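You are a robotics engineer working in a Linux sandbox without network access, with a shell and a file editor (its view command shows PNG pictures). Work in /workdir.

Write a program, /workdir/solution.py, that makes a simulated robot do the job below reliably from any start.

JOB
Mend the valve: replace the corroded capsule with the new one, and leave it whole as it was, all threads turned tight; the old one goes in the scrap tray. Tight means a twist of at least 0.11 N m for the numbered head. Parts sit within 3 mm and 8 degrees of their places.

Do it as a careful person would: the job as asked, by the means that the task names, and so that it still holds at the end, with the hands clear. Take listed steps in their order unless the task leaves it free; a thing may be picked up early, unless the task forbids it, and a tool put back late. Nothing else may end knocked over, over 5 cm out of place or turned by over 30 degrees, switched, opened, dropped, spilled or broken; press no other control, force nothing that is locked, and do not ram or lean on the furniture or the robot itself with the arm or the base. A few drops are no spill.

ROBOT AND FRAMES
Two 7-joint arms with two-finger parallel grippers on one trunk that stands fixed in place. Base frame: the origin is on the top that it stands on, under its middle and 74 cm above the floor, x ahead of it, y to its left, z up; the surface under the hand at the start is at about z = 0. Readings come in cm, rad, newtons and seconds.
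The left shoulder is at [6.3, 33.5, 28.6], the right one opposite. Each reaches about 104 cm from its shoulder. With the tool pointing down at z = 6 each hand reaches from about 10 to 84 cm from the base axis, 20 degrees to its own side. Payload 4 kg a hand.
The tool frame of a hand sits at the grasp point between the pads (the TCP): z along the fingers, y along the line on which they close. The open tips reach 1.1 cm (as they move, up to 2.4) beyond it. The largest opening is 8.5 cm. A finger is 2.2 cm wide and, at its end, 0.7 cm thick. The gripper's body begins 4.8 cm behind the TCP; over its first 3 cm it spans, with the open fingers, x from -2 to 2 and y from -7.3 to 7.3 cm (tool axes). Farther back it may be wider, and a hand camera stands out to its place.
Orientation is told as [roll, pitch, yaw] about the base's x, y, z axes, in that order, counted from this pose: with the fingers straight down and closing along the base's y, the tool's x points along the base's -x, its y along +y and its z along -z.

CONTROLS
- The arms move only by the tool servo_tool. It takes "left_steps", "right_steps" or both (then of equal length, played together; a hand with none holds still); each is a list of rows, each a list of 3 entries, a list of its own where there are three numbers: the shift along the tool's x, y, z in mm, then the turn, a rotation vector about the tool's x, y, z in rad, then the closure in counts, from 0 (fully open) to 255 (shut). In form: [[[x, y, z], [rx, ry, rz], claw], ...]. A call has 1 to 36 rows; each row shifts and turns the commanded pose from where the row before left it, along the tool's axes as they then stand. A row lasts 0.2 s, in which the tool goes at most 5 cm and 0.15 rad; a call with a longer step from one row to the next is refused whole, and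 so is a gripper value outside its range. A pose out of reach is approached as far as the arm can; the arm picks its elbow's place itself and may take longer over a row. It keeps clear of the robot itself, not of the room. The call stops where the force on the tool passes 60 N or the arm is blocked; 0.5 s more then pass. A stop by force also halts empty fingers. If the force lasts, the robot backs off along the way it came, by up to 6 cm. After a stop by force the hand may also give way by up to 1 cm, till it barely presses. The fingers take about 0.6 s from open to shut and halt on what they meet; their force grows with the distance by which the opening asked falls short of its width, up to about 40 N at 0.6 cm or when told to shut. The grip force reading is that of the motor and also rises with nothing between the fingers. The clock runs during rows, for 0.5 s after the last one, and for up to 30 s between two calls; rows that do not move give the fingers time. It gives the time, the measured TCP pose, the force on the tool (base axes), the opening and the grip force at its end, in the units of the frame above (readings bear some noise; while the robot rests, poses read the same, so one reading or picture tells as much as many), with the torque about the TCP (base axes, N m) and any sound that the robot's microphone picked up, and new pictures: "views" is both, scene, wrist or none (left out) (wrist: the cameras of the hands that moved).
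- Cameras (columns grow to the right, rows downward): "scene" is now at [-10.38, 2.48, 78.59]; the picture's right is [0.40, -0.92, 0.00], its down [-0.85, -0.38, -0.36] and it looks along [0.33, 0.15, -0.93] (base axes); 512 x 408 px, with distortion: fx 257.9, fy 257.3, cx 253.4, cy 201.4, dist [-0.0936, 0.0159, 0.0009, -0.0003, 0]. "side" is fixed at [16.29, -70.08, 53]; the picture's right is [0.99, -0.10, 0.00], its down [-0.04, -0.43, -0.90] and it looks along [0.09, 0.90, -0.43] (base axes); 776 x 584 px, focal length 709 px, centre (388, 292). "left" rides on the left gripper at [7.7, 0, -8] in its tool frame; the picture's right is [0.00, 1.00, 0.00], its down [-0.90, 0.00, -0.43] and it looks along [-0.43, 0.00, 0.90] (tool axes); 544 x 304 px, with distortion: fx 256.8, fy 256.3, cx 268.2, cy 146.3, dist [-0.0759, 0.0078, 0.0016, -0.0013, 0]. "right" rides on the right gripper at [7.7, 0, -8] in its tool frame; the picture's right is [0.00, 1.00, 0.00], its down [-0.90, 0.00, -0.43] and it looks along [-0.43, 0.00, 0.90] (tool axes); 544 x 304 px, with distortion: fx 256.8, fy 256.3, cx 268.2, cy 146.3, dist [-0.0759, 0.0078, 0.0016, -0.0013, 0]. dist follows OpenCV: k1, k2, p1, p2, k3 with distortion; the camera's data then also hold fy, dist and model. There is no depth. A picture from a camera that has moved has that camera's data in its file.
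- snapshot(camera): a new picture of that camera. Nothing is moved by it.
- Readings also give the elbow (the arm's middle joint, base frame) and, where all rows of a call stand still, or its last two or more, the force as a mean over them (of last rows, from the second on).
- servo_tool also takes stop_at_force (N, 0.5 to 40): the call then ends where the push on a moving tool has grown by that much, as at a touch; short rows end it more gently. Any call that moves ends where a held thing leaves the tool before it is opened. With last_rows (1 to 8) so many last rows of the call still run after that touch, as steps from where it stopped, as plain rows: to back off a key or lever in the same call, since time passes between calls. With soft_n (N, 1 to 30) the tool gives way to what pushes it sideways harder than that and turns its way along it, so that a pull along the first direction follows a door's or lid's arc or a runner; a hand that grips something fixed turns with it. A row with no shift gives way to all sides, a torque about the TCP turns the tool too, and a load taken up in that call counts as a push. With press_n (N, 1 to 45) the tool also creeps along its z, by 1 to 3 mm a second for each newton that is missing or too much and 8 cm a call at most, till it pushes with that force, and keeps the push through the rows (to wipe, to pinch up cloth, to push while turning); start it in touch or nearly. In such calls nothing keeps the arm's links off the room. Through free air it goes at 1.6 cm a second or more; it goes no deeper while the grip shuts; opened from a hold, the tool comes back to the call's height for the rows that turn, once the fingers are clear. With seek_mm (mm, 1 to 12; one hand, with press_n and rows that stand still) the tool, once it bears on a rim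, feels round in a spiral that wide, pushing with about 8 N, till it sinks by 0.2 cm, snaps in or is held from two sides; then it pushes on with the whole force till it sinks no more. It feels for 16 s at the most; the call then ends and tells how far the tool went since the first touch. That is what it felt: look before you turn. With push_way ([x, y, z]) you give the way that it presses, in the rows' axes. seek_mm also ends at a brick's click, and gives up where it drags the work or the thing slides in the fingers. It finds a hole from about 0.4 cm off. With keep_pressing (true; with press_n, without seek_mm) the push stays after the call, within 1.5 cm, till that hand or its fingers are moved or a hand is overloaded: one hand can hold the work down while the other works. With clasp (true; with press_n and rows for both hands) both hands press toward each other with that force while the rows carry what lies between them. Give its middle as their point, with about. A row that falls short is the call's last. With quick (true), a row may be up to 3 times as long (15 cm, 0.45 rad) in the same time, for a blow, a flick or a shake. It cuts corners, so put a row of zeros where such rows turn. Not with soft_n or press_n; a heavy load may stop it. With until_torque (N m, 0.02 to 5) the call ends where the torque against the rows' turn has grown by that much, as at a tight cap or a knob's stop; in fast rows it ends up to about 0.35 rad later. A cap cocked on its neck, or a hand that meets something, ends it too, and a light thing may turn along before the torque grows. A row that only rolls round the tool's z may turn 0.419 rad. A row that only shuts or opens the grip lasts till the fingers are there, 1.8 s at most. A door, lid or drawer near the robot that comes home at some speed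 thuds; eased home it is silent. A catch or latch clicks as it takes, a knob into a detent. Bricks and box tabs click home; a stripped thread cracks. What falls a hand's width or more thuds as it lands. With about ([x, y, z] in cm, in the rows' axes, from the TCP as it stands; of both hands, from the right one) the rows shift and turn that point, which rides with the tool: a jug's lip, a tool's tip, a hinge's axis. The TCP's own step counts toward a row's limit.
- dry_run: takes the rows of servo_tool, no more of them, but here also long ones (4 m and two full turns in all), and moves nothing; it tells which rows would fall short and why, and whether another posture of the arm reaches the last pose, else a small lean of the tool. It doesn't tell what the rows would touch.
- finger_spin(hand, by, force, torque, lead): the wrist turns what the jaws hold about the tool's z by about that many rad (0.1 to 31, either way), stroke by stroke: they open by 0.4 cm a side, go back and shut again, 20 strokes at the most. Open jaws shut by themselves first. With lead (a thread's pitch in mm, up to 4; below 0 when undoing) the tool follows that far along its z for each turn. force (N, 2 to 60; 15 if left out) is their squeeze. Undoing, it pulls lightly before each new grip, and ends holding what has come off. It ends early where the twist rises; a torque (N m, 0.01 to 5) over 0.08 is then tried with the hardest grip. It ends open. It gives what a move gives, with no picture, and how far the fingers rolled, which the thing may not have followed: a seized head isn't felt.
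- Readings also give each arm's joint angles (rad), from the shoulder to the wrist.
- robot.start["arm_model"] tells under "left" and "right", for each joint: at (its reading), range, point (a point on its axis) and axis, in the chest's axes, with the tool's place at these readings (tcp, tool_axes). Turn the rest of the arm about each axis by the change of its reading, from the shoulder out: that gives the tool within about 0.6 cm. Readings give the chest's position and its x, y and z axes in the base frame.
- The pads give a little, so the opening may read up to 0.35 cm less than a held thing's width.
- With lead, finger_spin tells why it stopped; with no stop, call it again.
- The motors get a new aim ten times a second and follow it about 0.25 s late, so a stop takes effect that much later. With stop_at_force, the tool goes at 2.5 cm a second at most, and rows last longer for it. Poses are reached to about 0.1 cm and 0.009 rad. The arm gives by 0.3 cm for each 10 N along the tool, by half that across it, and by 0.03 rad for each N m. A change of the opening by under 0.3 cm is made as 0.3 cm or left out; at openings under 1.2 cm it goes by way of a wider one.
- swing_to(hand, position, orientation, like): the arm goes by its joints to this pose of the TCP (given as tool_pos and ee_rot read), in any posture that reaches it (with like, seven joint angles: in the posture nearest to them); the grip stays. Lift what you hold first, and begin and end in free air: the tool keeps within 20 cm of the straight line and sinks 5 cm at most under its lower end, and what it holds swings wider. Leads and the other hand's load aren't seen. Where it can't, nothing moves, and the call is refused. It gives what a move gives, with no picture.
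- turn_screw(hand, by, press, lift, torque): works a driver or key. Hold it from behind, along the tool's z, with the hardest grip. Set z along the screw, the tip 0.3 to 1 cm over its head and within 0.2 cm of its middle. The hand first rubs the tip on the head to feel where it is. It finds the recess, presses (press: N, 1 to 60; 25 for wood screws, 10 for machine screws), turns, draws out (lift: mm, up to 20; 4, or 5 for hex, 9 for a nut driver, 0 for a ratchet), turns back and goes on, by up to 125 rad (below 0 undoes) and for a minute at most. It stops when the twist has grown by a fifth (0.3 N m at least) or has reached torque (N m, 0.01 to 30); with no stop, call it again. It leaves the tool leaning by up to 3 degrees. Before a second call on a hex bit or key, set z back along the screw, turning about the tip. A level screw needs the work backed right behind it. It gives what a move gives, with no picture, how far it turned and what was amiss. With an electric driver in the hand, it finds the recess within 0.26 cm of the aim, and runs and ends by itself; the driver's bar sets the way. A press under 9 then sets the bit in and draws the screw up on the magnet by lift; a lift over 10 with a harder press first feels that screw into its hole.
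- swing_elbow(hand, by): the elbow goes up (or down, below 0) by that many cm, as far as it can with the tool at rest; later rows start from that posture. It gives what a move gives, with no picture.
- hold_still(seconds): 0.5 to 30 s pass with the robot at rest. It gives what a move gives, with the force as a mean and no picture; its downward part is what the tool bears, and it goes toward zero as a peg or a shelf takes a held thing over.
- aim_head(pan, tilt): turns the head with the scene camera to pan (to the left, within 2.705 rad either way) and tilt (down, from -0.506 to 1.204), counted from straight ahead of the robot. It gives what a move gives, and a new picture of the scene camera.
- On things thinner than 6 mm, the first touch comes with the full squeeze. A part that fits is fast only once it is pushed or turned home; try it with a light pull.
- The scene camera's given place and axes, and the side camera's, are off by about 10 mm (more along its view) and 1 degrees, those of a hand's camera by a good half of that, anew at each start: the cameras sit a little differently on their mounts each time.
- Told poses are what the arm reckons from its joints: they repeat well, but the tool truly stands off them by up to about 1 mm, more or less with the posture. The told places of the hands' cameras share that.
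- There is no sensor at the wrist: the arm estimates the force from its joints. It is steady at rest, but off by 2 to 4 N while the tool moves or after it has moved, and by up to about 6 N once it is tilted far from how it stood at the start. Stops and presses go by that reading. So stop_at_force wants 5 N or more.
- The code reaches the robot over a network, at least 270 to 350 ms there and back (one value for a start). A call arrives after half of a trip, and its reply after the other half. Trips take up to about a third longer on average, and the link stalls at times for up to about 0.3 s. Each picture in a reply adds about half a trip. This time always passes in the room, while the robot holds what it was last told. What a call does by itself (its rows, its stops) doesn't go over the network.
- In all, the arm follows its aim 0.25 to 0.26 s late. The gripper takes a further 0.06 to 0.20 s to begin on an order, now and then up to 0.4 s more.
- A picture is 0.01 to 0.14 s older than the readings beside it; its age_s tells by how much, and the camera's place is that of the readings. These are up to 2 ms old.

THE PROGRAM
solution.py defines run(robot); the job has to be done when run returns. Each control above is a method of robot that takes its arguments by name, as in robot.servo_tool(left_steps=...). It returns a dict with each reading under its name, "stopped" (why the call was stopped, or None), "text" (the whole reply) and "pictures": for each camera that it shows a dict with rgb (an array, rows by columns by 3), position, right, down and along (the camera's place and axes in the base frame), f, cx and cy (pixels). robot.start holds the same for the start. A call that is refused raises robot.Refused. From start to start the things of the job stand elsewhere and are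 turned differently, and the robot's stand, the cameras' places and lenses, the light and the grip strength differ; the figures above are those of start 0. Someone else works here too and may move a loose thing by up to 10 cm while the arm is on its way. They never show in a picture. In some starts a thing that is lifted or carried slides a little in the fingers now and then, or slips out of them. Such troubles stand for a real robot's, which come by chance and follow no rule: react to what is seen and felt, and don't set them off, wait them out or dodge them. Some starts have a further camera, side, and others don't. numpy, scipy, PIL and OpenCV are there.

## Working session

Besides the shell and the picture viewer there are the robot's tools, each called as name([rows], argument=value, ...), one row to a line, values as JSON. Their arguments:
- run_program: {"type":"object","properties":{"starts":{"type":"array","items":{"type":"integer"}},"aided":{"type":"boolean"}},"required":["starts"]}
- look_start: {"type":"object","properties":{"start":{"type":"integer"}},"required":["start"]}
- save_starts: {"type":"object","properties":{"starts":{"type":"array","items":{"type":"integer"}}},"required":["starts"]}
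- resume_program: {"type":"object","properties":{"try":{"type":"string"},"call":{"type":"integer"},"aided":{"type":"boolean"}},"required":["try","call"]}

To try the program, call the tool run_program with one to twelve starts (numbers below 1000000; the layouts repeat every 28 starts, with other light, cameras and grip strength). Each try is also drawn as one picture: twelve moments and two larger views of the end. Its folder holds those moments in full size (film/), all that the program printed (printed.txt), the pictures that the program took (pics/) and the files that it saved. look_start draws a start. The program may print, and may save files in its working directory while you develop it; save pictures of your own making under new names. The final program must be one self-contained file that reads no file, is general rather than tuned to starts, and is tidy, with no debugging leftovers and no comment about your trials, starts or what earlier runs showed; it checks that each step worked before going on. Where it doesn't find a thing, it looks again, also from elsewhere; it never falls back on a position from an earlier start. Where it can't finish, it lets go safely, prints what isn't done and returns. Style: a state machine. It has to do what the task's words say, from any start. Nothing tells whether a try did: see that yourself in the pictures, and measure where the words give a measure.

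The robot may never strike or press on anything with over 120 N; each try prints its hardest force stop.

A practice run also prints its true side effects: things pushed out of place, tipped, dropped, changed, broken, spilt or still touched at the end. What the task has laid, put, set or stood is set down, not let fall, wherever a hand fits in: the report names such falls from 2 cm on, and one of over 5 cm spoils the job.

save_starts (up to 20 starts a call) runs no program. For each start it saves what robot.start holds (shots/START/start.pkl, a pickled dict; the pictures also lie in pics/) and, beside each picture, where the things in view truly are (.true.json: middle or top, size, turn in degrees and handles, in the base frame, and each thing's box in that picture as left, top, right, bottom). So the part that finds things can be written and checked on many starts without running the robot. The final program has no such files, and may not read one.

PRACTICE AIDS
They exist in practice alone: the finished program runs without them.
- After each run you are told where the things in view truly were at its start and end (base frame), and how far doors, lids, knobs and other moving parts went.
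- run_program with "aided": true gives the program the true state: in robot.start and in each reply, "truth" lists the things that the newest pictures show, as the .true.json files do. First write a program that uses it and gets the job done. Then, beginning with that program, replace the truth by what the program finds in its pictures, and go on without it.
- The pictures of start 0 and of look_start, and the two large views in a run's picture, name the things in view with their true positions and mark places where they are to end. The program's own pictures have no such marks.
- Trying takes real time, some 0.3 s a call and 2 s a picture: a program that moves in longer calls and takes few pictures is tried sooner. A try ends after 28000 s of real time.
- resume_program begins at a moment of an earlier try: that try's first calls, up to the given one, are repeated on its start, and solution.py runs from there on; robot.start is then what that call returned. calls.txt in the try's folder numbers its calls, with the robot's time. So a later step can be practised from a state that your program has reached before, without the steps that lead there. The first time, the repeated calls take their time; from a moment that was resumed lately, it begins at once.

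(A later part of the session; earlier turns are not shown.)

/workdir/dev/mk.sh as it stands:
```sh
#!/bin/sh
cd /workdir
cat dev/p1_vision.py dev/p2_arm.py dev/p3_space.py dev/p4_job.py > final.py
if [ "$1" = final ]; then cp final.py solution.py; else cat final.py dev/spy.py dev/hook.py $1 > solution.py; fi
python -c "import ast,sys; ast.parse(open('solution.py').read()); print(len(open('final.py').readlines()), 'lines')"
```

```bash
cd /workdir && cat dev/p3_space.py; cat dev/p2_arm.py
```

```text
# ---------------------------------------------------------------- what stands on the top

# Obstacles of known shape are upright posts: x, y, radius, bottom, top.
ROBOT_POSTS = ([(0, 0, 5.0, 0, 9.5)] + [(x, 0, 3.4, 9.0, 12.5) for x in (-9, -6, -3, 0, 3, 5.5)]
               + [(-0.2 * z + 2, 0, 2.6, z, z + 8) for z in (12, 20, 28, 36)]
               + [(x, y, 5.5, 0, 36) for x, y, _ in SHOULDERS.values()])
HEADINGS = level(np.arange(12) * np.pi / 12)
FAINT, SURE = 0.95, 1.2  # scores of a sighting


def post_drums(posts):
    return [drum(np.array([x, y, (bottom + top) / 2]), radius, top - bottom) for x, y, radius, bottom, top in posts]


class Space:
    """Cells of a cubic cm that count as solid until a ray that ends on bare wood has passed through them."""
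    CORNER = np.array([-25.0, -55.0, 0.0])
    OVERHANG = 12   # few rays reach the top through higher cells: these are free over a free one

    def __init__(self):
        self.solid = np.ones((90, 111, 29), bool)
        self.field = None

    def carve(self, view, margin=5):
        loose = cv2.dilate(np.maximum(view.tints["purple"], view.tints["copper"]), np.ones((7, 7)))
        bare = (np.maximum(view.tints["wood"], loose) * view.clear > 0.4).astype(np.uint8)
        bare = cv2.erode(cv2.medianBlur(bare, 5), np.ones((margin, margin)))
        _, labels, stats, _ = cv2.connectedComponentsWithStats(bare)
        bare = (bare * (stats[labels, cv2.CC_STAT_AREA] > 6000)).astype(np.float32)
        cells = np.argwhere(self.solid)
        self.solid[tuple(cells.T)] = view.sample(bare, view.project(cells + self.CORNER)) < 0.5
        self.solid[..., self.OVERHANG:] = np.logical_and.accumulate(self.solid[..., self.OVERHANG:], 2)
        self.field = None

    def leave_out(self, spot, radius):
        """Clear the cells round an obstacle whose shape is known."""
        cells = np.moveaxis(np.indices(self.solid.shape[:2]), 0, -1) + self.CORNER[:2]
        self.solid[np.linalg.norm(cells - spot, axis=-1) < radius] = False
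        self.field = None

    def bare(self, spots, width=1):
        """The share of the top that has been seen bare, in a square round each spot."""
        share = ndimage.uniform_filter(1.0 - self.solid[..., 0], width)
        return ndimage.map_coordinates(share, (spots - self.CORNER)[:, :2].T, order=1)

    def room(self, points, posts):
        """Distance from each point to the nearest obstacle."""
        if self.field is None:
            self.field = ndimage.distance_transform_edt(~self.solid)
        flat = points.reshape(-1, 3)
        room = ndimage.map_coordinates(self.field, (flat - self.CORNER).T, order=1, mode="nearest")
        room += np.maximum(flat[:, 2] - self.solid.shape[2], 0) - 0.3
        for x, y, radius, bottom, top in posts:
            beside = np.hypot(flat[:, 0] - x, flat[:, 1] - y) - radius
            beyond = np.maximum(bottom - flat[:, 2], flat[:, 2] - top)
            outside = np.hypot(np.maximum(beside, 0), np.maximum(beyond, 0))
            room = np.minimum(room, outside + np.minimum(np.maximum(beside, beyond), 0))
        return room.reshape(points.shape[:-1])


class Bench:
    """The valve, the tray and the loose parts as last seen, and the free space between them."""

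    def __init__(self):
        self.space = Space()
        self.valve = None
        self.tray = None
        self.loose = {}
        self.upset = set()  # parts that may not stand upright
        self.misses = []    # spots where a part was expected and did not show
        self.bumps = []     # poses at which the hand met something, or that it did not get to

    def in_tray(self, spots):
        axes = np.array([np.cross(UP, self.tray.axis), self.tray.axis])
        return np.all(abs((spots - self.tray.centre) @ axes.T) < TRAY_SIDES / 2 - 0.5, axis=-1)

    def floor(self, spots):
        return TRAY_FLOOR * self.in_tray(spots)

    def others(self, part):
        return [(other, pose) for other, pose in self.loose.items() if other is not part]

    def posts(self, without):
        """Every obstacle of known shape but one part."""
        rim = grid(np.linspace(-0.5, 0.5, 13), np.linspace(-0.5, 0.5, 16))
        rim = (rim[abs(rim).max(1) == 0.5] * (TRAY_SIDES - 0.4)) @ [np.cross(UP, self.tray.axis), self.tray.axis]
        return (ROBOT_POSTS + [(*self.valve[:2], 5.5, 0, 7), (*self.valve[:2], 3.1, 0, 14)]
                + [(x, y, 0.3, 0, TRAY_RIM) for x, y, _ in rim + self.tray.centre]
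                + [(*pose.centre[:2], np.hypot(part.radius, pose.lying * part.height / 2), 0, 2 * pose.centre[2])
                   for part, pose in self.others(without)])

    def hand_room(self, grasps, without):
        """The least gap to anything as the open hand comes down, and then forward, to each grasp."""
        balls = np.array([hand_balls(grasp.gauge + grasp.play) for grasp in grasps])
        points = np.array([[grasp.position + (ball[:, :3] - back * UP) @ grasp.rotation.T + up * UP
                            for back, up in ((0, 0), (1, 0), (3, 0), (4, 2), (4, 5))]
                           for grasp, ball in zip(grasps, balls)])
        return (self.space.room(points, self.posts(without)) - balls[:, None, :, 3]).min((1, 2))

    def parking(self, arm, part):
        """Roomy spots near the valve that the arm reaches well, each as (cost, spot), the best first."""
        spots = grid(np.arange(5, 45), np.arange(-42, 43), [0.0])
        posts = self.posts(part) + [(*position[:2], 0, 0, 1) for position, _ in self.bumps]
        room = np.minimum(self.space.room(spots, posts), self.space.room(spots + 11 * UP, posts) - 2.5)
        reach, gap = (np.linalg.norm((spots - arm.shoulder * [1, side, 1])[:, :2], axis=1) for side in (1, -1))
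        costs = (2 * np.maximum(7.5 - room, 0) + 20 * self.in_tray(spots) + 2 * np.maximum(31 - reach, 0)
                 + np.maximum(reach - 62, 0) + 0.2 * np.linalg.norm(spots - self.valve, axis=1))
        if part in self.upset:
            costs += 0.7 * np.maximum(27 - gap, 0)  # a leaning hand needs more distance from the other arm
        choices = []
        for _ in range(28):
            choices.append((costs.min(), spots[costs.argmin()]))
            costs[np.linalg.norm(spots - choices[-1][1], axis=1) < 4] = np.inf
        return choices

    def doubt(self, spots):
        """Why a part is unlikely to be at each spot: something else stood there, or it was sought there in vain."""
        misses = sum(np.linalg.norm((spots - miss)[:, :2], axis=1) < 1.5 for miss in self.misses)
        return 0.5 * (1 - self.space.bare(spots)) + 0.15 * misses

    def sight(self, views, part, around, radius, families=([UP], HEADINGS[:6], HEADINGS[6:])):
        """The likeliest pose of the part on the top within a radius of a spot, as (score, pose).
        The best axis of each family is tried against the edges in the pictures."""
        hidden = post_drums(ROBOT_POSTS + [(*self.valve[:2], 3.3, 2, 14)])
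        hidden += [drum(pose.centre, other.radius, other.height, pose.axis) for other, pose in self.others(part)]
        views = [view.without(hidden) for view in views]
        span = np.arange(-radius, radius, 0.25 if radius < 6 else 0.4)
        spots = grid(span, span, [0.0]) + around * [1, 1, 0]
        spots = spots[self.space.bare(spots, 7) > 0.4]
        found = [(0.0, None)]
        for axes in families if len(spots) else ():
            centres = spots + UP * (self.floor(spots) + half_height(part, axes[0]))[:, None]
            blob, pose = best_blob(views, part, centres, axes, self.doubt)
            if blob > 0.25:
                edge, fitted = fit_pose(views, part, pose, [AHEAD, LEFT], [0.3 * UP] * pose.lying)
                before, after = self.doubt(np.array([pose.centre, fitted.centre]))
                found.append((blob + edge - max(after - before, 0), fitted))
        return highest(found)

    def right_end_up(self, views, part, pose):
        """The pose with its axis pointing to the part's top. The capsules are alike at both ends."""
        thought = self.loose.get(part, standing(part, pose.centre))
        evidence = (0.5 if thought.lying else 0.1) * pose.axis @ thought.axis
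        evidence += pose.axis[2] if part in (OLD, NEW) else sum(closed_top(view, part, pose) for view in views)
        return Pose(pose.centre, np.copysign(1, evidence) * pose.axis)

    def follow(self, view, part, radius=4):
        """Take the part's place from the view, if it shows standing or lying as it is thought to."""
        pose = self.loose[part]
        axes = [turn(angle * UP) @ pose.axis for angle in ((0, -0.25, 0.25) if pose.lying else (0,))]
        score, seen = self.sight([view], part, pose.centre, radius, [axes])
        if score > SURE:
            self.loose[part] = seen
        return score > SURE

    def gone(self, view, part):
        """Whether the view shows bare ground where the part is thought to be."""
        pose = self.loose[part]
        core = drum(pose.centre, part.radius / 2, part.height / 2, pose.axis)
        (ground, seen), (tint, _) = view.share("ground", core), view.share(part.tint, core)
        return ground - tint > 0.5 and seen > 0.6

    def on_valve(self, view, part):
        """Whether the part shows on the valve, seated or not."""
        for foot in np.arange(part.seat, part.entry + 0.4, 0.5):
            pose = standing(part, self.valve, foot)
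            tint, _ = view.share(part.tint, drum(pose.centre + UP * part.height / 2, part.radius / 2, 0))
            if tint > 0.5 and tint + fit_pose([view], part, pose, 0.15 * np.eye(3))[0] > 1.35:
                return True
        return False

    def update(self, view, without):
        """Take in a view from high up, and follow whatever else has been moved."""
        self.space.carve(view)
        self.tray = find_tray(view) or self.tray
        for part, _ in self.others(without):
            if self.gone(view, part):
                self.follow(view, part, 12)


# ---------------------------------------------------------------- the arms

DOWN = np.diag([-1.0, 1.0, -1.0])
SHOULDERS = {"left": np.array([6.3, 33.5, 28.6]), "right": np.array([6.3, -33.5, 28.6])}
UPPER_ARM, FOREARM, HAND = 42.1, 31.4, 31.0
OPEN_GROUND = np.array([36.0, 0.0, 0.0])
TRAVEL_Z = 22.0
HIGH_Z = 33.0
TOUCH = 6.0


def tool_rotation(yaw, pitch=0.0):
    """The fingers close along a level line; the pitch leans the hand about that line."""
    return turn(yaw * UP) @ DOWN @ turn(pitch * LEFT)


def yaw_of(rotation):
    return np.arctan2(-rotation[0, 1], rotation[1, 1])


def wrapped(angle):
    return (angle + np.pi) % (2 * np.pi) - np.pi


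def above(position):
    return np.r_[position[:2], max(position[2], TRAVEL_Z)]


def finger_corners(width):
    """Points that span each of the two fingers, in the tool's axes."""
    inner, tip = width / 2 - 0.05, tip_length(width) - 0.4
    side = [(inner, tip), (inner + 1.25, tip), (inner, -6), (8, -4.8), (8, -6)]
    return np.array([[(x, sign * y, z) for x in (-1.2, 1.2) for y, z in side] for sign in (-1, 1)])


def hand_balls(width):
    """Balls that fill the hand and its camera: x, y, z in the tool's axes, and the radius."""
    half, tip = width / 2, tip_length(width)
    middle = [(7.7, 0, -9, 2.6), (5, 0, -11, 2.5), (0, 0, -9, 4), (0, 0, -13, 4.3)]
    middle += [(0, 0, z, 4.8) for z in (-17, -22, -27, -32)]
    side = np.array([(-0.5, half + 0.4, tip - 0.5, 0.6), (0.5, half + 0.4, tip - 0.5, 0.6),
                     (0, half + 0.6, tip - 2.5, 1.3), (0, half + 1.8, tip - 5.2, 1.9),
                     (0, half / 2 + 3.6, -6.3, 2), (5.5, 2.5, -17.5, 2.5)])
    return np.vstack([middle, side, side * [1, -1, 1, 1]])


class Slipped(Exception):
    """The held part has left the fingers."""


class Arm:
    """One arm, with the pose that it was last told (goal, goal_rotation) and its camera."""

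    def __init__(self, robot, side):
        self.robot, self.side = robot, side
        self.sign = 1 if side == "right" else -1
        self.shoulder = SHOULDERS[side]
        self.aside = np.array([36.0, -56.0 * self.sign, 42.0])
        self.ease = 0.8 * self.sign     # the wrist angle at which it works most freely
        self.mount = np.zeros(6)        # the error of its camera's mount
        self.valve = None               # the valve's axis as this arm reckons it
        self.setbacks = Counter()       # how often it has failed to get to each part, or to stand it on the top
        self.heard = ""
        self.read(robot.start)
        self.goal, self.goal_rotation = self.position, self.rotation
        self.opening = min(self.width, 8.5)

    def read(self, reply):
        self.reply = reply
        self.heard += reply["text"].partition("heard:")[2].partition("\n")[0]
        value = lambda name: np.array(reply[f"{self.side}_{name}"], float)
        self.position, self.force, self.moment = value("tool_pos"), value("contact_force"), value("moment")
        self.rotation = Rotation.from_euler("xyz", value("ee_rot")).as_matrix() @ DOWN
        self.width = float(value("gripper_width"))
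        self.joints = value("joint angles")

    def bearing(self, position):
        return np.arctan2(position[1] - self.shoulder[1], position[0] - self.shoulder[0])

    def facing(self, position, wrist, pitch=0.0):
        """The tool's rotation at a position, with the last joint about this far from its middle."""
        return tool_rotation(self.bearing(position) + np.pi + wrist, pitch)

    def wrist_at(self, position, rotation):
        return wrapped(yaw_of(rotation) - self.bearing(position) - np.pi)

    @property
    def wrist(self):
        last_joint = self.sign * self.joints[6]
        return last_joint + wrapped(self.wrist_at(self.goal, self.goal_rotation) - last_joint)

    def droop(self, position, rotation):
        """How far the hand points below the line of the forearm. Under zero, the wrist tends to flip over."""
        reach = position - HAND * rotation[:, 2] - self.shoulder
        span = np.linalg.norm(reach)
        inner = np.arccos(np.clip((span ** 2 + FOREARM ** 2 - UPPER_ARM ** 2) / (2 * span * FOREARM), -1, 1))
        slope = inner - np.arcsin(reach[2] / span)
        return -rotation[:, 2] @ (np.sin(slope) * unit(reach * [1, 1, 0]) + np.cos(slope) * UP)

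    def rows(self, poses, step, angle=0.13):
        """Rows that lead straight from the goal through the poses."""
        rows, position, rotation = [], self.goal, self.goal_rotation
        closure = int(np.clip(round(255 * (1 - self.opening / 8.5)), 0, 255))
        for next_position, next_rotation in poses:
            shift = next_position - position
            spin = Rotation.from_matrix(rotation.T @ next_rotation).as_rotvec()
            count = int(max(np.linalg.norm(shift) / step, np.linalg.norm(spin) / angle)) + 1
            for i in range(count):
                local = shift @ rotation @ turn(spin * i / count)
                rows.append([(10 * local / count).tolist(), (spin / count).tolist(), closure])
            position, rotation = next_position, next_rotation
        return rows

    def follow(self, poses, step=4.0, angle=0.13, **limits):
        """Go through the poses. Returns False if the arm was stopped on the way."""
        rows, start = self.rows(poses, step, angle), self.goal
        for first in range(0, len(rows), 36):
            self.read(self.robot.servo_tool(**{f"{self.side}_steps": rows[first:first + 36]}, **limits))
            arrived = not self.reply["stopped"] and "out of reach" not in self.reply["text"]
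            if not arrived:
                break
        position, rotation = poses[-1]
        if arrived:
            trust = 0.3 if np.linalg.norm(self.force) < 4 else 0.0
            error = Rotation.from_matrix(rotation.T @ self.rotation).as_rotvec()
            self.goal = position + trust * (self.position - position)
            self.goal_rotation = rotation @ turn(trust * error)
        elif "stop_at_force" in limits and np.allclose(rotation, self.goal_rotation, atol=0.03):
            way = unit(position - start)
            self.goal, self.goal_rotation = start + way * ((self.position - start) @ way), rotation
        else:
            self.goal, self.goal_rotation = self.position, self.rotation
        if "left the tool" in (self.reply["stopped"] or ""):
            raise Slipped()
        return arrived

    def move(self, position, rotation=None, **options):
        return self.follow([(position, self.goal_rotation if rotation is None else rotation)], **options)

    def feel(self, position, rotation=None, force=TOUCH, step=0.25):
        """Move slowly; returns False if something was touched before the end."""
        return self.move(position, rotation, step=step, stop_at_force=force)

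    def route(self, position, rotation):
        """Poses that lead up, round the shoulder at a safe height with the fingers down, and down to the target."""
        height = max(self.goal[2], position[2], TRAVEL_Z)
        ends = [(np.linalg.norm((point - self.shoulder)[:2]), self.bearing(point), wrist)
                for point, wrist in ((self.goal, self.wrist), (position, self.wrist_at(position, rotation)))]
        change = abs(np.subtract(*ends)) / [3.5, 3.5 / max(ends[0][0], ends[1][0]), 0.11]
        poses = []
        for radius, bearing, wrist in np.linspace(*ends, int(np.linalg.norm(change)) + 2):
            place = np.r_[(self.shoulder + radius * level(bearing))[:2], height]
            poses.append((place, self.facing(place, wrist)))
        return poses + [(np.r_[position[:2], height], rotation), (position, rotation)]

    def travel(self, position, rotation):
        """Take the route. Where the robot is in its own way, step into the open first, or else go straight."""
        if abs(self.joints[4]) > 2.2:
            self.swing_aside()
        self.lift_elbow()
        for second_try in (False, True):
            if second_try:
                self.move(above(self.goal) + 6 * unit((OPEN_GROUND - self.goal) * [1, 1, 0]))
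            arrived = self.follow(self.route(position, rotation), step=4.5, angle=0.145)
            if arrived or self.reply["stopped"]:
                break
        else:
            arrived = self.move(position, rotation)
        self.lift_elbow()
        return arrived

    def lift_elbow(self):
        """The elbow creeps sideways and down as the wrist turns to and fro."""
        if abs(np.sin(self.joints[1]) * np.sin(self.joints[2])) > 0.6:
            self.read(self.robot.swing_elbow(hand=self.side, by=40))

    def swing_aside(self):
        """Go to the resting place by the joints, into the plain posture with the elbow up."""
        orientation = Rotation.from_matrix(self.facing(self.aside, 0) @ DOWN).as_euler("xyz")
        plain = [self.sign * self.bearing(self.aside), 0.2, 0, 1.35, 0, 1.6, 0]
        with suppress(self.robot.Refused):
            self.read(self.robot.swing_to(hand=self.side, position=self.aside.tolist(),
                                          orientation=orientation.tolist(), like=plain))
            self.goal, self.goal_rotation = self.position, self.rotation

    def rise(self):
        return self.move(above(self.goal), step=2.5)

    def backwards(self, distance):
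        return self.goal - distance * self.goal_rotation[:, 2]

    def reaches(self, position, rotation):
        route = self.route(position, rotation)
        rows = self.rows(route[:-3:4] + route[-3:], 1000, 10)
        return "every row" in self.robot.dry_run(**{f"{self.side}_steps": rows})["text"]

    def set_fingers(self, opening):
        self.opening = float(np.clip(opening, 0, 8.5))
        rows = self.rows([(self.goal, self.goal_rotation)], 1)
        self.read(self.robot.servo_tool(**{f"{self.side}_steps": rows}))

    def rest(self, seconds=0.5):
        self.read(self.robot.hold_still(seconds=seconds))

    def look(self):
        view = View(self.robot.snapshot(camera=self.side)["pictures"][self.side], self.mount)
        return view.without(self.position + finger_corners(self.width) @ self.rotation.T)

    def retire(self):
        """Out of the way of the other arm and of the scene camera."""
        if not self.travel(self.aside, self.facing(self.aside, np.clip(self.wrist, -1, 1))):
            self.swing_aside()
```

```bash
cd /workdir && sh dev/mk.sh final && cmp final.py solution.py && awk 'length>120' solution.py | wc -l && grep -n "truth\|open(\|print(" solution.py && sed -n 1,60p solution.py
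```

```text
1434 lines
0
895:            print("The valve is mended, and the corroded capsule is in the scrap tray.")
897:            print(f"Stopped: {reason}. Not done: {'; '.join(self.undone())}.")
"""Replace the corroded capsule of the valve. Lengths are in cm and angles in rad, in the base frame."""
import copy
from collections import Counter
from contextlib import suppress
from dataclasses import dataclass
from enum import Enum, auto
from itertools import product

import cv2
import numpy as np
from scipy import ndimage
from scipy.optimize import least_squares
from scipy.spatial.transform import Rotation

AHEAD, LEFT, UP = np.eye(3)


@dataclass(frozen=True)
class Part:
    name: str
    radius: float
    height: float
    bevel: float    # chamfer round the top
    seat: float     # height of its foot when it is fitted to the valve
    rest: float     # height of its foot when it is only set on
    entry: float    # height below which its foot can meet the valve
    depth: float    # how far the finger tips go past its middle when it stands upright
    tint: str


GUARD = Part("tamper guard", 2.8, 6.0, 0.2, 7.8, 8.1, 13.0, 0.4, "smoke")
HEAD = Part("numbered head", 2.35, 4.2, 0.25, 8.8, 9.7, 12.4, 0.9, "white")
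CUP = Part("pressure cup", 1.4, 1.7, 0.05, 10.7, 10.7, 12.0, 0.65, "black")
OLD = Part("corroded capsule", 1.0, 3.2, 0.05, 8.8, 8.8, 10.2, -0.1, "green")
NEW = Part("new capsule", 1.0, 3.2, 0.05, 8.8, 8.8, 10.2, -0.1, "copper")
THREAD_LEAD = 0.3 / (2 * np.pi)
TRAY_SIDES, TRAY_RIM, TRAY_FLOOR = np.array([8.5, 11.0]), 2.2, 0.4


@dataclass
class Pose:
    """Middle of a part, and its axis from foot to top."""
    centre: np.ndarray
    axis: np.ndarray

    @property
    def lying(self):
        return bool(abs(self.axis[2]) < 0.5)


# ---------------------------------------------------------------- geometry

def unit(v):
    return v / np.maximum(np.linalg.norm(v, axis=-1, keepdims=True), 1e-9)


def turn(vector):
    return Rotation.from_rotvec(vector).as_matrix()
```

run_program(starts=[308,309,310,311,312,313,314,315,316,317], aided=false)

```text
start 308: the program ran to its end; ended at 741 s after 291 calls; force stops 0; side effects: none; picture: runs/037_start308/film.png
truly, at the start (base frame, cm): capsule middle [31.3, 9.0, 1.6], turned -56.0 degrees; numbered head middle [23.0, 9.0, 10.9], turned -90.0 degrees; tamper guard middle [23.0, 9.0, 10.8], turned -90.0 degrees; scrap top [18.2, -3.4, 0.4], turned -100.0 degrees; leaflet middle [56.0, -2.5, 13.3], turned -77.0 degrees; white lead plug middle [24.8, 25.6, 0.7], turned -180.0 degrees; black lead plug middle [29.6, 41.4, 0.7], turned -180.0 degrees; white lead middle [24.6, 37.0, 0.3]; scrap tray middle [18.2, -3.4, 1.1], turned -100.0 degrees; yellow lead plug middle [20.0, 29.7, 0.7], turned -180.0 degrees; white lead plug middle [24.8, 48.5, 0.7], turned 0.0 degrees
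truly, at the end (base frame, cm): capsule middle [23.0, 9.1, 10.4], turned 79.0 degrees; numbered head middle [23.0, 9.0, 10.9], turned -90.0 degrees; tamper guard middle [23.0, 9.0, 10.8], turned -90.0 degrees; corroded capsule middle [18.2, -3.4, 2.0], turned -102.0 degrees; scrap top [18.2, -3.4, 0.4], turned -100.0 degrees; grey lead plug middle [24.8, 57.3, 0.7], turned -180.0 degrees; white lead plug middle [24.8, 48.5, 0.7], turned 0.0 degrees; black lead plug middle [29.6, 41.4, 0.7], turned -180.0 degrees
The valve is mended, and the corroded capsule is in the scrap tray.

start 309: the program ran to its end; ended at 832 s after 354 calls; force stops 0; side effects: none; picture: runs/037_start309/film.png
truly, at the start (base frame, cm): capsule middle [36.3, -7.0, 1.6], turned -63.0 degrees; numbered head middle [23.0, -6.0, 10.9], turned -90.0 degrees; tamper guard middle [23.0, -6.0, 10.8], turned -90.0 degrees; scrap top [26.3, -20.0, 0.4], turned -62.0 degrees; leaflet middle [54.0, -12.3, 13.3], turned -80.0 degrees; scrap tray middle [26.3, -20.0, 1.1], turned -62.0 degrees; folded teal t-shirt middle [60.8, -55.0, 3.1], turned 1.0 degrees; folded blue t-shirt middle [60.5, -55.9, 1.0], turned -1.0 degrees
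truly, at the end (base frame, cm): capsule middle [23.0, -6.0, 10.4], turned -38.0 degrees; numbered head middle [23.0, -6.0, 10.9], turned -84.0 degrees; tamper guard middle [23.0, -6.0, 10.8], turned -90.0 degrees; corroded capsule middle [26.3, -20.0, 2.0], turned -46.0 degrees; scrap top [26.3, -20.0, 0.4], turned -62.0 degrees; grey lead plug middle [24.8, 42.3, 0.7], turned 180.0 degrees
The valve is mended, and the corroded capsule is in the scrap tray.

start 310: the program ran to its end; ended at 732 s after 293 calls; force stops 0; side effects: none; picture: runs/037_start310/film.png
truly, at the start (base frame, cm): capsule middle [32.1, -21.7, 1.6], turned -125.0 degrees; numbered head middle [23.0, -11.0, 10.9], turned -90.0 degrees; tamper guard middle [23.0, -11.0, 10.8], turned -90.0 degrees; scrap top [11.1, -13.3, 0.4], turned 45.0 degrees; leaflet middle [61.4, -5.7, 13.3], turned -90.0 degrees; folded teal t-shirt middle [60.8, -60.0, 3.1], turned 1.0 degrees; folded blue t-shirt middle [60.5, -60.9, 1.0], turned -1.0 degrees; white lead plug middle [24.8, 5.6, 0.7], turned -180.0 degrees
truly, at the end (base frame, cm): capsule middle [23.0, -11.0, 10.4], turned -130.0 degrees; numbered head middle [23.0, -11.0, 10.9], turned -90.0 degrees; tamper guard middle [23.0, -11.0, 10.8], turned -90.0 degrees; corroded capsule middle [11.2, -13.2, 2.0], turned -92.0 degrees; scrap top [11.1, -13.3, 0.4], turned 45.0 degrees
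The valve is mended, and the corroded capsule is in the scrap tray.

start 311: the program ran to its end; ended at 833 s after 328 calls; force stops 0; side effects: none; picture: runs/037_start311/film.png
truly, at the start (base frame, cm): capsule middle [15.5, 10.9, 1.6], turned 171.0 degrees; numbered head middle [23.0, 9.0, 10.9], turned -90.0 degrees; tamper guard middle [23.0, 9.0, 10.8], turned -90.0 degrees; scrap top [24.8, -5.5, 0.4], turned -78.0 degrees; leaflet middle [53.4, 1.2, 13.3], turned -89.0 degrees; black lead plug middle [29.6, 41.4, 0.7], turned 180.0 degrees; scrap tray middle [24.8, -5.5, 1.1], turned -78.0 degrees; white lead middle [24.6, 37.0, 0.3]; white lead plug middle [24.8, 25.6, 0.7], turned -180.0 degrees
truly, at the end (base frame, cm): capsule middle [23.0, 9.1, 10.4], turned 125.0 degrees; numbered head middle [23.0, 9.0, 10.9], turned -90.0 degrees; tamper guard middle [23.0, 9.0, 10.8], turned -89.0 degrees; corroded capsule middle [24.4, -5.8, 2.0], turned -98.0 degrees; scrap top [24.8, -5.5, 0.4], turned -78.0 degrees; grey lead plug middle [24.8, 57.3, 0.7], turned 180.0 degrees; white lead plug middle [24.8, 48.5, 0.7], turned 0.0 degrees; black lead plug middle [29.6, 41.4, 0.7], turned 180.0 degrees
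The valve is mended, and the corroded capsule is in the scrap tray.

start 312: the program ran to its end; ended at 782 s after 306 calls; force stops 0; side effects: none; picture: runs/037_start312/film.png
truly, at the start (base frame, cm): capsule middle [3.4, 15.9, 1.6], turned 107.0 degrees; numbered head middle [23.0, 9.0, 10.9], turned -90.0 degrees; tamper guard middle [23.0, 9.0, 10.8], turned -90.0 degrees; scrap top [18.1, -1.6, 0.4], turned -115.0 degrees; leaflet middle [51.5, 1.4, 13.3], turned -91.0 degrees; scrap tray middle [18.1, -1.6, 1.1], turned -115.0 degrees; white lead plug middle [24.8, 25.6, 0.7], turned -180.0 degrees; black lead plug middle [29.6, 41.4, 0.7], turned 180.0 degrees; white lead plug middle [24.8, 48.5, 0.7], turned 0.0 degrees; grey lead plug middle [24.8, 57.3, 0.7], turned 180.0 degrees; white lead middle [24.6, 37.0, 0.3]; yellow lead plug middle [20.0, 29.7, 0.7], turned 180.0 degrees
truly, at the end (base frame, cm): capsule middle [23.0, 9.0, 10.4], turned 148.0 degrees; numbered head middle [23.0, 9.0, 10.9], turned -90.0 degrees; tamper guard middle [23.0, 9.0, 10.8], turned -90.0 degrees; corroded capsule middle [18.1, -1.6, 2.0], turned -101.0 degrees; scrap top [18.1, -1.6, 0.4], turned -115.0 degrees; grey lead plug middle [24.8, 57.3, 0.7], turned 180.0 degrees; white lead plug middle [24.8, 48.5, 0.7], turned 0.0 degrees; black lead plug middle [29.6, 41.4, 0.7], turned 180.0 degrees
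The valve is mended, and the corroded capsule is in the scrap tray.

start 313: the program ran to its end; ended at 1019 s after 388 calls; force stops 0; side effects: none; picture: runs/037_start313/film.png
truly, at the start (base frame, cm): capsule middle [8.3, 12.2, 1.6], turned 175.0 degrees; numbered head middle [23.0, 4.0, 10.9], turned -90.0 degrees; tamper guard middle [23.0, 4.0, 10.8], turned -90.0 degrees; scrap top [21.0, -6.9, 0.4], turned 99.0 degrees; leaflet middle [58.2, -1.4, 13.3], turned -83.0 degrees; black lead plug middle [29.6, 36.4, 0.7], turned 180.0 degrees; white lead plug middle [24.8, 20.6, 0.7], turned -180.0 degrees; white lead middle [24.6, 32.0, 0.3]; yellow lead plug middle [20.0, 24.7, 0.7], turned 180.0 degrees; white lead plug middle [24.8, 43.5, 0.7], turned 0.0 degrees; scrap tray middle [21.0, -6.9, 1.1], turned 99.0 degrees
truly, at the end (base frame, cm): capsule middle [23.0, 4.1, 10.4], turned 97.0 degrees; numbered head middle [23.0, 4.0, 10.9], turned -90.0 degrees; tamper guard middle [23.0, 4.0, 10.8], turned -87.0 degrees; corroded capsule middle [20.9, -6.8, 2.0], turned -83.0 degrees; scrap top [21.0, -6.9, 0.4], turned 99.0 degrees; grey lead plug middle [24.8, 52.3, 0.7], turned 180.0 degrees; white lead plug middle [24.8, 43.5, 0.7], turned 0.0 degrees
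The valve is mended, and the corroded capsule is in the scrap tray.

start 314: the program ran to its end; ended at 1146 s after 430 calls; force stops 0; side effects: none; picture: runs/037_start314/film.png
truly, at the start (base frame, cm): capsule middle [14.1, 5.9, 1.6], turned -123.0 degrees; numbered head middle [23.0, -1.0, 10.9], turned -90.0 degrees; tamper guard middle [23.0, -1.0, 10.8], turned -90.0 degrees; scrap top [34.5, -7.9, 0.4], turned -99.0 degrees; leaflet middle [55.4, -10.7, 13.3], turned -92.0 degrees; scrap tray middle [34.5, -7.9, 1.1], turned -99.0 degrees; white lead plug middle [24.8, 15.6, 0.7], turned -180.0 degrees; black lead plug middle [29.6, 31.4, 0.7], turned 180.0 degrees; white lead middle [24.6, 27.0, 0.3]; yellow lead plug middle [20.0, 19.7, 0.7], turned 180.0 degrees
truly, at the end (base frame, cm): capsule middle [23.0, -1.1, 10.4], turned -147.0 degrees; numbered head middle [23.0, -1.0, 10.9], turned -92.0 degrees; tamper guard middle [23.0, -1.0, 10.8], turned -119.0 degrees; corroded capsule middle [34.4, -7.7, 2.0], turned -83.0 degrees; scrap top [34.5, -7.9, 0.4], turned -99.0 degrees; grey lead plug middle [24.8, 47.3, 0.7], turned 180.0 degrees
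The valve is mended, and the corroded capsule is in the scrap tray.

start 315: the program ran to its end; ended at 751 s after 290 calls; force stops 0; side effects: none; picture: runs/037_start315/film.png
truly, at the start (base frame, cm): capsule middle [6.8, 7.7, 1.6], turned 59.0 degrees; numbered head middle [23.0, 9.0, 10.9], turned -90.0 degrees; tamper guard middle [23.0, 9.0, 10.8], turned -90.0 degrees; scrap top [30.5, -2.0, 0.4], turned -124.0 degrees; leaflet middle [52.9, -2.2, 13.3], turned -84.0 degrees; black lead plug middle [29.6, 41.4, 0.7], turned 180.0 degrees; white lead plug middle [24.8, 48.5, 0.7], turned 0.0 degrees; white lead middle [24.6, 37.0, 0.3]; scrap tray middle [30.5, -2.0, 1.1], turned -124.0 degrees; grey lead plug middle [24.8, 57.3, 0.7], turned 180.0 degrees; white lead plug middle [24.8, 25.6, 0.7], turned -180.0 degrees; yellow lead plug middle [20.0, 29.7, 0.7], turned 180.0 degrees
truly, at the end (base frame, cm): capsule middle [23.0, 9.0, 10.4], turned 72.0 degrees; numbered head middle [23.0, 9.0, 10.9], turned -90.0 degrees; tamper guard middle [23.0, 9.0, 10.8], turned -90.0 degrees; corroded capsule middle [30.8, -2.0, 2.0], turned -106.0 degrees; scrap top [30.5, -2.0, 0.4], turned -124.0 degrees; grey lead plug middle [24.8, 57.3, 0.7], turned 180.0 degrees; white lead plug middle [24.8, 48.5, 0.7], turned 0.0 degrees; black lead plug middle [29.6, 41.4, 0.7], turned 180.0 degrees
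The valve is mended, and the corroded capsule is in the scrap tray.

start 316: the program ran to its end; ended at 761 s after 297 calls; force stops 0; side effects: none; picture: runs/037_start316/film.png
truly, at the start (base frame, cm): capsule middle [22.1, 8.7, 1.6], turned 53.0 degrees; numbered head middle [23.0, -1.0, 10.9], turned -90.0 degrees; tamper guard middle [23.0, -1.0, 10.8], turned -90.0 degrees; scrap top [16.7, -14.0, 0.4], turned -81.0 degrees; leaflet middle [57.0, -8.4, 13.3], turned -84.0 degrees; white lead plug middle [24.8, 15.6, 0.7], turned -180.0 degrees; black lead plug middle [29.6, 31.4, 0.7], turned -180.0 degrees; white lead middle [24.6, 27.0, 0.3]; yellow lead plug middle [20.0, 19.7, 0.7], turned -180.0 degrees; scrap tray middle [16.7, -14.0, 1.1], turned -81.0 degrees
truly, at the end (base frame, cm): capsule middle [23.0, -0.9, 10.4], turned -125.0 degrees; pressure cup middle [23.0, -0.9, 11.6], turned -90.0 degrees; numbered head middle [23.0, -1.0, 10.9], turned -91.0 degrees; tamper guard middle [23.0, -1.0, 10.8], turned -90.0 degrees; corroded capsule middle [16.6, -14.0, 2.0], turned -70.0 degrees; scrap top [16.7, -14.0, 0.4], turned -81.0 degrees; grey lead plug middle [24.8, 47.3, 0.7], turned -180.0 degrees
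The valve is mended, and the corroded capsule is in the scrap tray.

start 317: the program ran to its end; ended at 718 s after 286 calls; force stops 0; side effects: none; picture: runs/037_start317/film.png
truly, at the start (base frame, cm): capsule middle [32.9, 18.0, 1.6], turned -135.0 degrees; numbered head middle [18.4, 5.7, 10.9], turned 135.0 degrees; tamper guard middle [18.4, 5.7, 10.8], turned 135.0 degrees; scrap top [14.2, -5.5, 0.4], turned 73.0 degrees; yellow lead plug middle [35.2, -6.9, 0.7], turned 45.0 degrees; white lead plug middle [28.8, -7.3, 0.7], turned 45.0 degrees; white lead middle [37.0, -15.3, 0.3]; black lead plug middle [36.6, -21.9, 0.7], turned 45.0 degrees
truly, at the end (base frame, cm): capsule middle [18.4, 5.7, 10.4], turned 166.0 degrees; numbered head middle [18.4, 5.7, 10.9], turned 134.0 degrees; tamper guard middle [18.4, 5.7, 10.8], turned 135.0 degrees; corroded capsule middle [14.3, -5.4, 2.0], turned 44.0 degrees; scrap top [14.2, -5.5, 0.4], turned 73.0 degrees
The valve is mended, and the corroded capsule is in the scrap tray.
```

```bash
cd /workdir && cmp final.py solution.py && ls runs | tail -12 && ls runs/037_start314 && cat runs/037_start314/printed.txt && head -5 runs/037_start314/calls.txt && cat dev/sum.py
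```

```text
036_start249
036_start251
037_start308
037_start309
037_start310
037_start311
037_start312
037_start313
037_start314
037_start315
037_start316
037_start317
calls.txt
film
film.png
pics
printed.txt
solution.py
The valve is mended, and the corroded capsule is in the scrap tray.
1 5.5 s servo_tool
2 11.1 s servo_tool
3 12.6 s aim_head
4 14.8 s servo_tool
5 21.0 s servo_tool
import re,glob,sys
for d in sorted(glob.glob('/workdir/runs/%s*'%sys.argv[1])):
    L=[re.sub(' +',' ',l.rstrip()) for l in open(d+'/log.txt')]
    st=''; tw=[]; snap=None; offers=0; F=0
    for l in L:
        if l.startswith('=='): st=l.split()[2]
        if st=='SCREW' and 'release' in l: tw.append(re.search(r'twist (\S+)',l).group(1))
        if st=='FIT' and ' held' in l: offers+=1
        m=re.search(r'F \[(.*?)\]',l)
        if m: F=max(F,max(abs(float(x)) for x in m.group(1).split(',')))
    cal=[re.findall(r'\[(.*?)\]',l)[-1].split() for l in L if ' cal ' in l and '[' in l]
    print(d.split('_')[-1],'twist',' '.join(tw[-6:]),'n',len(tw),'offers',offers,'Fmax',F,'cal',max(abs(float(x)) for c in cal for x in c),'reach',sum('out of reach' in l for l in L),'SW',sum(' SW ' in l for l in L),'POST',sum('POSTURE' in l for l in L),'leant',sum('leant' in l for l in L),'novalve',sum('on_valve' in l and 'False' in l for l in L))
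```

View /workdir/runs/037_start314/film.png

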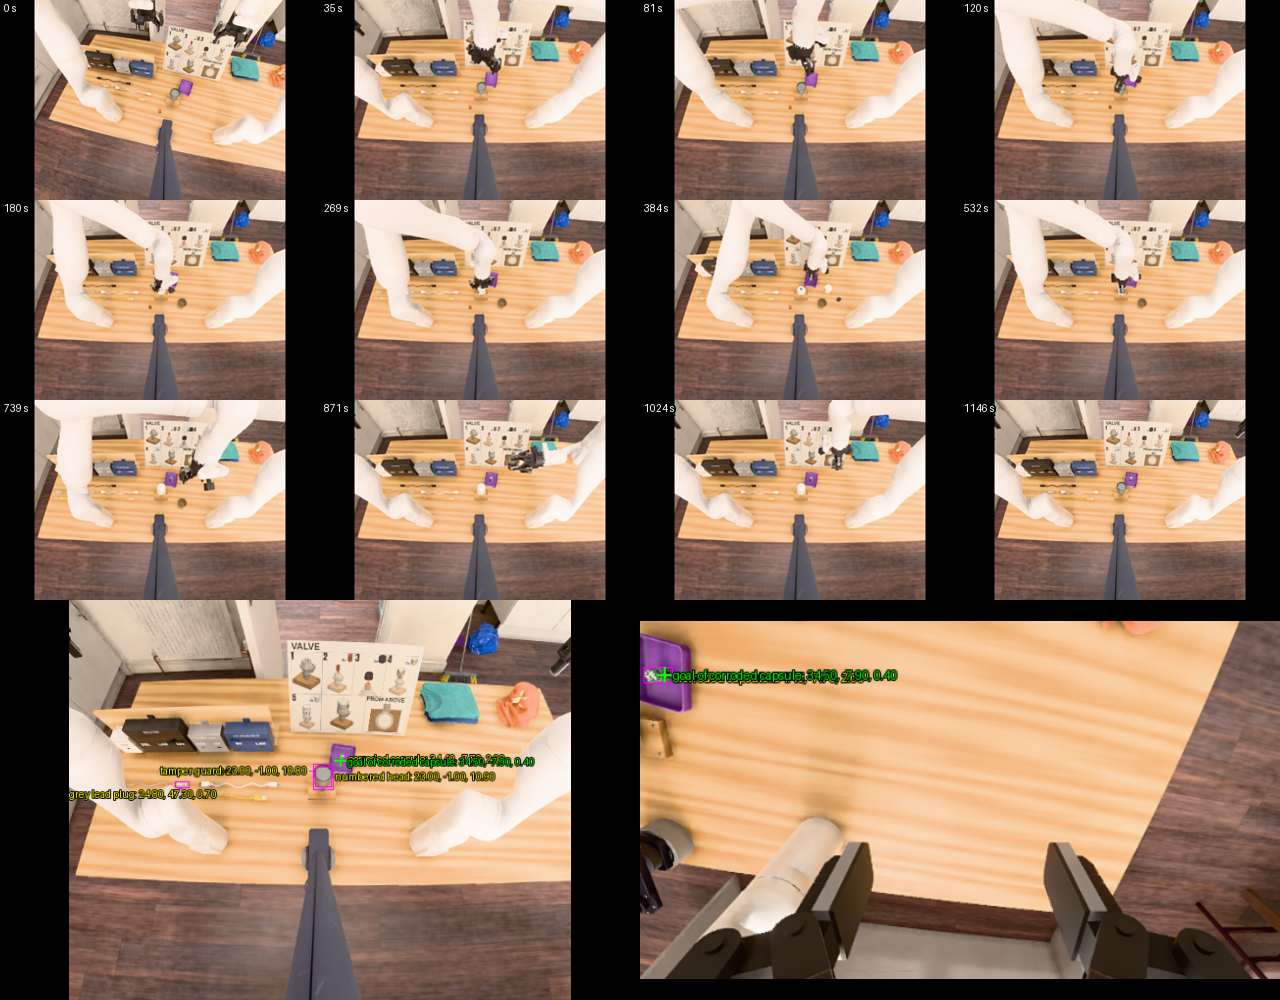

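```bash
cd /workdir && for d in runs/037_start*; do echo "$d: $(wc -l < $d/calls.txt) calls; $(ls $d/pics/*.png | wc -l) pics"; awk 'NF>4' $d/calls.txt | cut -c1-170 | grep -v "torque\|push on\|touch" | head -8; done; awk '$2>700' runs/037_start314/calls.txt | awk '{printf "%s:%s:%s ", $1,$2,substr($4,1,6)}'; ls runs/037_start314/pics | tail -70 | grep png | tr '\n' ' '; ls runs/037_start314/film
```

```text
runs/037_start308: 291 calls; 55 pics
runs/037_start309: 354 calls; 61 pics
runs/037_start310: 293 calls; 56 pics
runs/037_start311: 328 calls; 66 pics
runs/037_start312: 306 calls; 61 pics
runs/037_start313: 388 calls; 86 pics
runs/037_start314: 430 calls; 94 pics
runs/037_start315: 290 calls; 57 pics
runs/037_start316: 297 calls; 55 pics
runs/037_start317: 286 calls; 54 pics
268:700.6:servo_ 269:700.9:snapsh 270:706.5:servo_ 271:706.8:snapsh 272:712.3:servo_ 273:712.7:snapsh 274:718.3:servo_ 275:718.6:snapsh 276:724.3:servo_ 277:724.6:snapsh 278:730.1:dry_ru 279:731.1:servo_ 280:739.2:servo_ 281:740.8:servo_ 282:745.8:servo_ 283:746.1:snapsh 284:747.4:servo_ 285:748.4:servo_ 286:754.2:servo_ 287:756.1:servo_ 288:756.5:snapsh 289:759.9:servo_ 290:766.6:servo_ 291:769.0:dry_ru 292:778.4:servo_ 293:778.7:snapsh 294:786.8:servo_ 295:789.0:servo_ 296:790.3:servo_ 297:791.7:servo_ 298:794.0:servo_ 299:794.4:snapsh 300:797.6:servo_ 301:798.9:servo_ 302:806.2:servo_ 303:811.6:servo_ 304:812.0:snapsh 305:817.6:servo_ 306:817.9:snapsh 307:823.5:servo_ 308:823.9:snapsh 309:831.0:servo_ 310:831.4:snapsh 311:832.0:dry_ru 312:833.2:servo_ 313:835.2:servo_ 314:840.9:servo_ 315:841.3:snapsh 316:842.5:servo_ 317:843.6:servo_ 318:848.9:servo_ 319:850.6:servo_ 320:851.0:snapsh 321:854.7:servo_ 322:861.8:servo_ 323:864.4:dry_ru 324:870.9:servo_ 325:871.3:snapsh 326:879.4:servo_ 327:881.5:servo_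 328:882.9:servo_ 329:884.4:servo_ 330:886.7:servo_ 331:887.1:snapsh 332:889.8:swing_ 333:895.1:servo_ 334:895.4:snapsh 335:901.1:servo_ 336:901.5:snapsh 337:907.1:servo_ 338:907.5:snapsh 339:909.0:dry_ru 340:910.0:servo_ 341:916.9:servo_ 342:921.9:servo_ 343:922.3:snapsh 344:923.5:servo_ 345:924.6:servo_ 346:930.2:servo_ 347:932.0:servo_ 348:932.3:snapsh 349:935.8:servo_ 350:942.5:servo_ 351:945.1:dry_ru 352:949.0:servo_ 353:949.4:snapsh 354:957.3:servo_ 355:959.6:servo_ 356:960.8:servo_ 357:962.3:servo_ 358:964.5:servo_ 359:964.9:snapsh 360:967.5:swing_ 361:972.8:servo_ 362:973.1:snapsh 363:978.8:servo_ 364:979.1:snapsh 365:984.8:servo_ 366:985.1:snapsh 367:993.3:servo_ 368:993.7:snapsh 369:994.4:dry_ru 370:995.4:servo_ 371:997.4:servo_ 372:1003.0:servo_ 373:1003.3:snapsh 374:1004.6:servo_ 375:1005.6:servo_ 376:1010.8:servo_ 377:1012.9:servo_ 378:1013.2:snapsh 379:1016.9:servo_ 380:1024.0:servo_ 381:1026.6:dry_ru 382:1030.3:servo_ 383:1030.7:snapsh 384:1038.8:servo_ 385:1041.0:servo_ 386:1042.4:servo_ 387:1043.9:servo_ 388:1046.3:servo_ 389:1046.7:snapsh 390:1049.3:swing_ 391:1054.6:servo_ 392:1055.0:snapsh 393:1060.6:servo_ 394:1061.0:snapsh 395:1066.6:servo_ 396:1067.0:snapsh 397:1068.4:dry_ru 398:1069.5:servo_ 399:1076.8:servo_ 400:1081.8:servo_ 401:1082.2:snapsh 402:1083.4:servo_ 403:1084.4:servo_ 404:1090.0:servo_ 405:1092.0:servo_ 406:1092.3:snapsh 407:1096.0:servo_ 408:1102.6:servo_ 409:1106.5:servo_ 410:1106.8:snapsh 411:1108.5:servo_ 412:1114.2:servo_ 413:1115.5:servo_ 414:1116.7:servo_ 415:1118.3:servo_ 416:1120.7:servo_ 417:1121.9:servo_ 418:1123.2:servo_ 419:1124.4:servo_ 420:1125.7:servo_ 421:1126.9:servo_ 422:1128.2:servo_ 423:1130.2:servo_ 424:1131.9:servo_ 425:1133.1:servo_ 426:1136.8:servo_ 427:1137.1:snapsh 428:1139.5:servo_ 429:1139.9:snapsh 430:1145.5:servo_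 328_left.png 333_left.png 339_left.png 345_left.png 350_right.png 352_right.png 355_right.png 357_right.png 362_right.png 367_right.png 373_right.png 379_right.png 382_right.png 384_right.png 386_right.png 392_right.png 397_right.png 402_right.png 408_right.png 412_right.png 414_right.png 416_right.png 418_right.png 423_right.png 428_right.png 434_right.png 440_right.png 443_right.png 445_right.png 447_right.png 453_right.png 458_right.png 462_right.png 479_right.png 482_right.png 00_0s.png
01_35s.png
02_81s.png
03_120s.png
04_180s.png
05_269s.png
06_384s.png
07_532s.png
08_739s.png
09_871s.png
10_1024s.png
11_1146s.png
```

```bash
cd /workdir && cat dev/spy.py dev/hook.py | head -150
```

```text
# ======== development only
import json as _json
_LOG = open('log.txt', 'w'); _REC = open('rec.jsonl', 'w'); TR = {}; _SEEN = {}
def log(*a): print(*[np.round(x, 2) if isinstance(x, (np.ndarray, float)) else x for x in a], file=_LOG, flush=True)
def C(n): return np.array(TR[n].get('centre', TR[n].get('top')), float)
TN = {GUARD: 'tamper guard', HEAD: 'numbered head', CUP: 'pressure cup', OLD: 'corroded capsule', NEW: 'capsule'}
class Spy:
    def __init__(s, robot):
        s.r = robot; s.start = robot.start; s.Refused = robot.Refused; s.n = 0; s.last = {}; s.note('start', {}, robot.start)
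    def note(s, name, k, o):
        s.last.update({a: b for a, b in o.items() if a.startswith(('left_', 'right_'))})
        for cam, pc in (o.get('pictures') or {}).items():
            _REC.write(_json.dumps(dict(cam=cam, position=list(map(float, pc['position'])), clock=o.get('clock'), truth=o.get('truth'), **s.last))+'\n'); _REC.flush()
        for t in o.get('truth') or []:
            TR[t['name']] = t
            if not any(w in t['name'] for w in ('lead', 'shirt', 'leaflet', 'cloth')) and t['name'] != 'scrap':
                key = (t.get('centre', t.get('top')), t.get('yaw'), t.get('tilt'))
                if _SEEN.get(t['name']) != key: _SEEN[t['name']] = key; log('      T', s.n, t['name'], *key)
        if name in ('swing_to', 'swing_elbow'):
            n = k['hand']; log('   SW', s.n, name, n[0], o['clock'], o[n+'_tool_pos'], o[n+'_elbow'], o[n+'_joint angles'], o['stopped'] or '')
        if name == 'servo_tool':
            n = 'left' if 'left_steps' in k else 'right'
            if o[n+'_elbow'][2] < 45 or abs(o[n+'_joint angles'][4]) > 2: log('   POSTURE', s.n, n[0], o[n+'_tool_pos'], o[n+'_ee_rot'], o[n+'_elbow'], o[n+'_joint angles'])
            n = 'left' if 'left_steps' in k else 'right'
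            extra = [l[:150] for l in o['text'].split('\n') if not l.startswith(('left_', 'right_', 'chest', 'head pan', 'clock', 'right joints', 'left joints')) and l != o['stopped']]
            if extra or o['stopped'] or VERBOSE:
                log('   #', s.n, n[0], o['clock'], o[n+'_tool_pos'], o[n+'_ee_rot'], 'F', o[n+'_contact_force'], 'Mz', o[n+'_moment'][2], 'w', o[n+'_gripper_width'], (o['stopped'] or '').replace('the force on the tool changed by as much as was asked', 'TOUCH').split(';')[0][:110], extra or '')
    def __getattr__(s, name):
        def call(**k):
            o = getattr(s.r, name)(**k); s.n += 1; s.note(name, k, o)
            return o
        return call
VERBOSE = False
np.set_printoptions(suppress=True, linewidth=200)
import time as _time, traceback as _tb
def _tp(part):
    t = TR.get(TN[part]); return None if t is None else np.array(t['centre'], float)
def _wrap(cls, name, after):
    f = getattr(cls, name)
    def g(self, *a, **k):
        t0 = _time.process_time(); r = f(self, *a, **k); after(self, r, *a, **k); return r
    setattr(cls, name, g)
def _state(name):
    f = getattr(Job, name)
    def g(self):
        log('==', self.robot.n, name.upper(), self.part.name if self.part else '', self.arm.side, self.arm.reply.get('clock'))
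        PATH.append(name[:4] + (':' + self.part.name.split()[0][:3] if self.part and name in ('recover', 'find', 'search') else ''))
        return f(self)
    setattr(Job, name, g)
PATH = []
for _s in State:
    if _s is not State.DONE: _state(_s.name.lower())
def _a(self, r, views, part, around, radius, *f):
    t = _tp(part); s, r = r
    if radius == 30 and len(views) == 1: return
    log('   sight', part.name.split()[0], len(views), radius, float(s), None if r is None else np.r_[r.centre, r.axis], 'err', None if r is None or t is None else r.centre - t, 'tilt', TR.get(TN[part], {}).get('tilt'))
_wrap(Bench, 'sight', _a)
def _a(self, r, *a):
    t = _tp(self.part)
    log('   held', self.held.centre, self.held.axis, 'err', None if t is None else (self.held_pose().centre - t) @ self.arm.rotation)
_wrap(Job, 'measure_held', _a)
_wrap(Job, 'set_camera_right', lambda self, r, around: log('   cal', self.arm.side, self.arm.mount, self.arm.valve, None if self.arm.valve is None or _tp(GUARD) is None else (self.arm.valve - _tp(GUARD))[:2]))
_wrap(Bench, 'on_valve', lambda self, r, view, part: log('   on_valve', part.name, r))
def _a(self, r, options, least):
    log('   plan', least, None if r is None else np.r_[r.position, self.arm.wrist_at(r.position, r.rotation), np.arctan2(r.rotation[2, 0], -r.rotation[2, 2]), self.arm.droop(r.position, r.rotation), r.gauge, r.play, r.cost, self.bench.hand_room([r], self.part)], 'call', self.robot.n)
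_wrap(Job, 'best_grasp', _a)
_rel = Job.release
def _release(self):
    m = self.arm.moment[2]; h = self.held; foot = self.held_pose().centre - [0, 0, self.part.height/2] if h else None
    _rel(self)
    if h: log('   release', foot, 'twist', m - self.arm.moment[2], 'wrist', self.arm.wrist)
Job.release = _release
def run(robot):
    robot = Spy(robot)
    global JOB; JOB = Job(robot)
    try: JOB.run()
    except Exception: print(_tb.format_exc()[-900:])
    log('END', robot.last.get('clock'), _time.process_time())
    print(' '.join(PATH).replace('choo ', ''))
```

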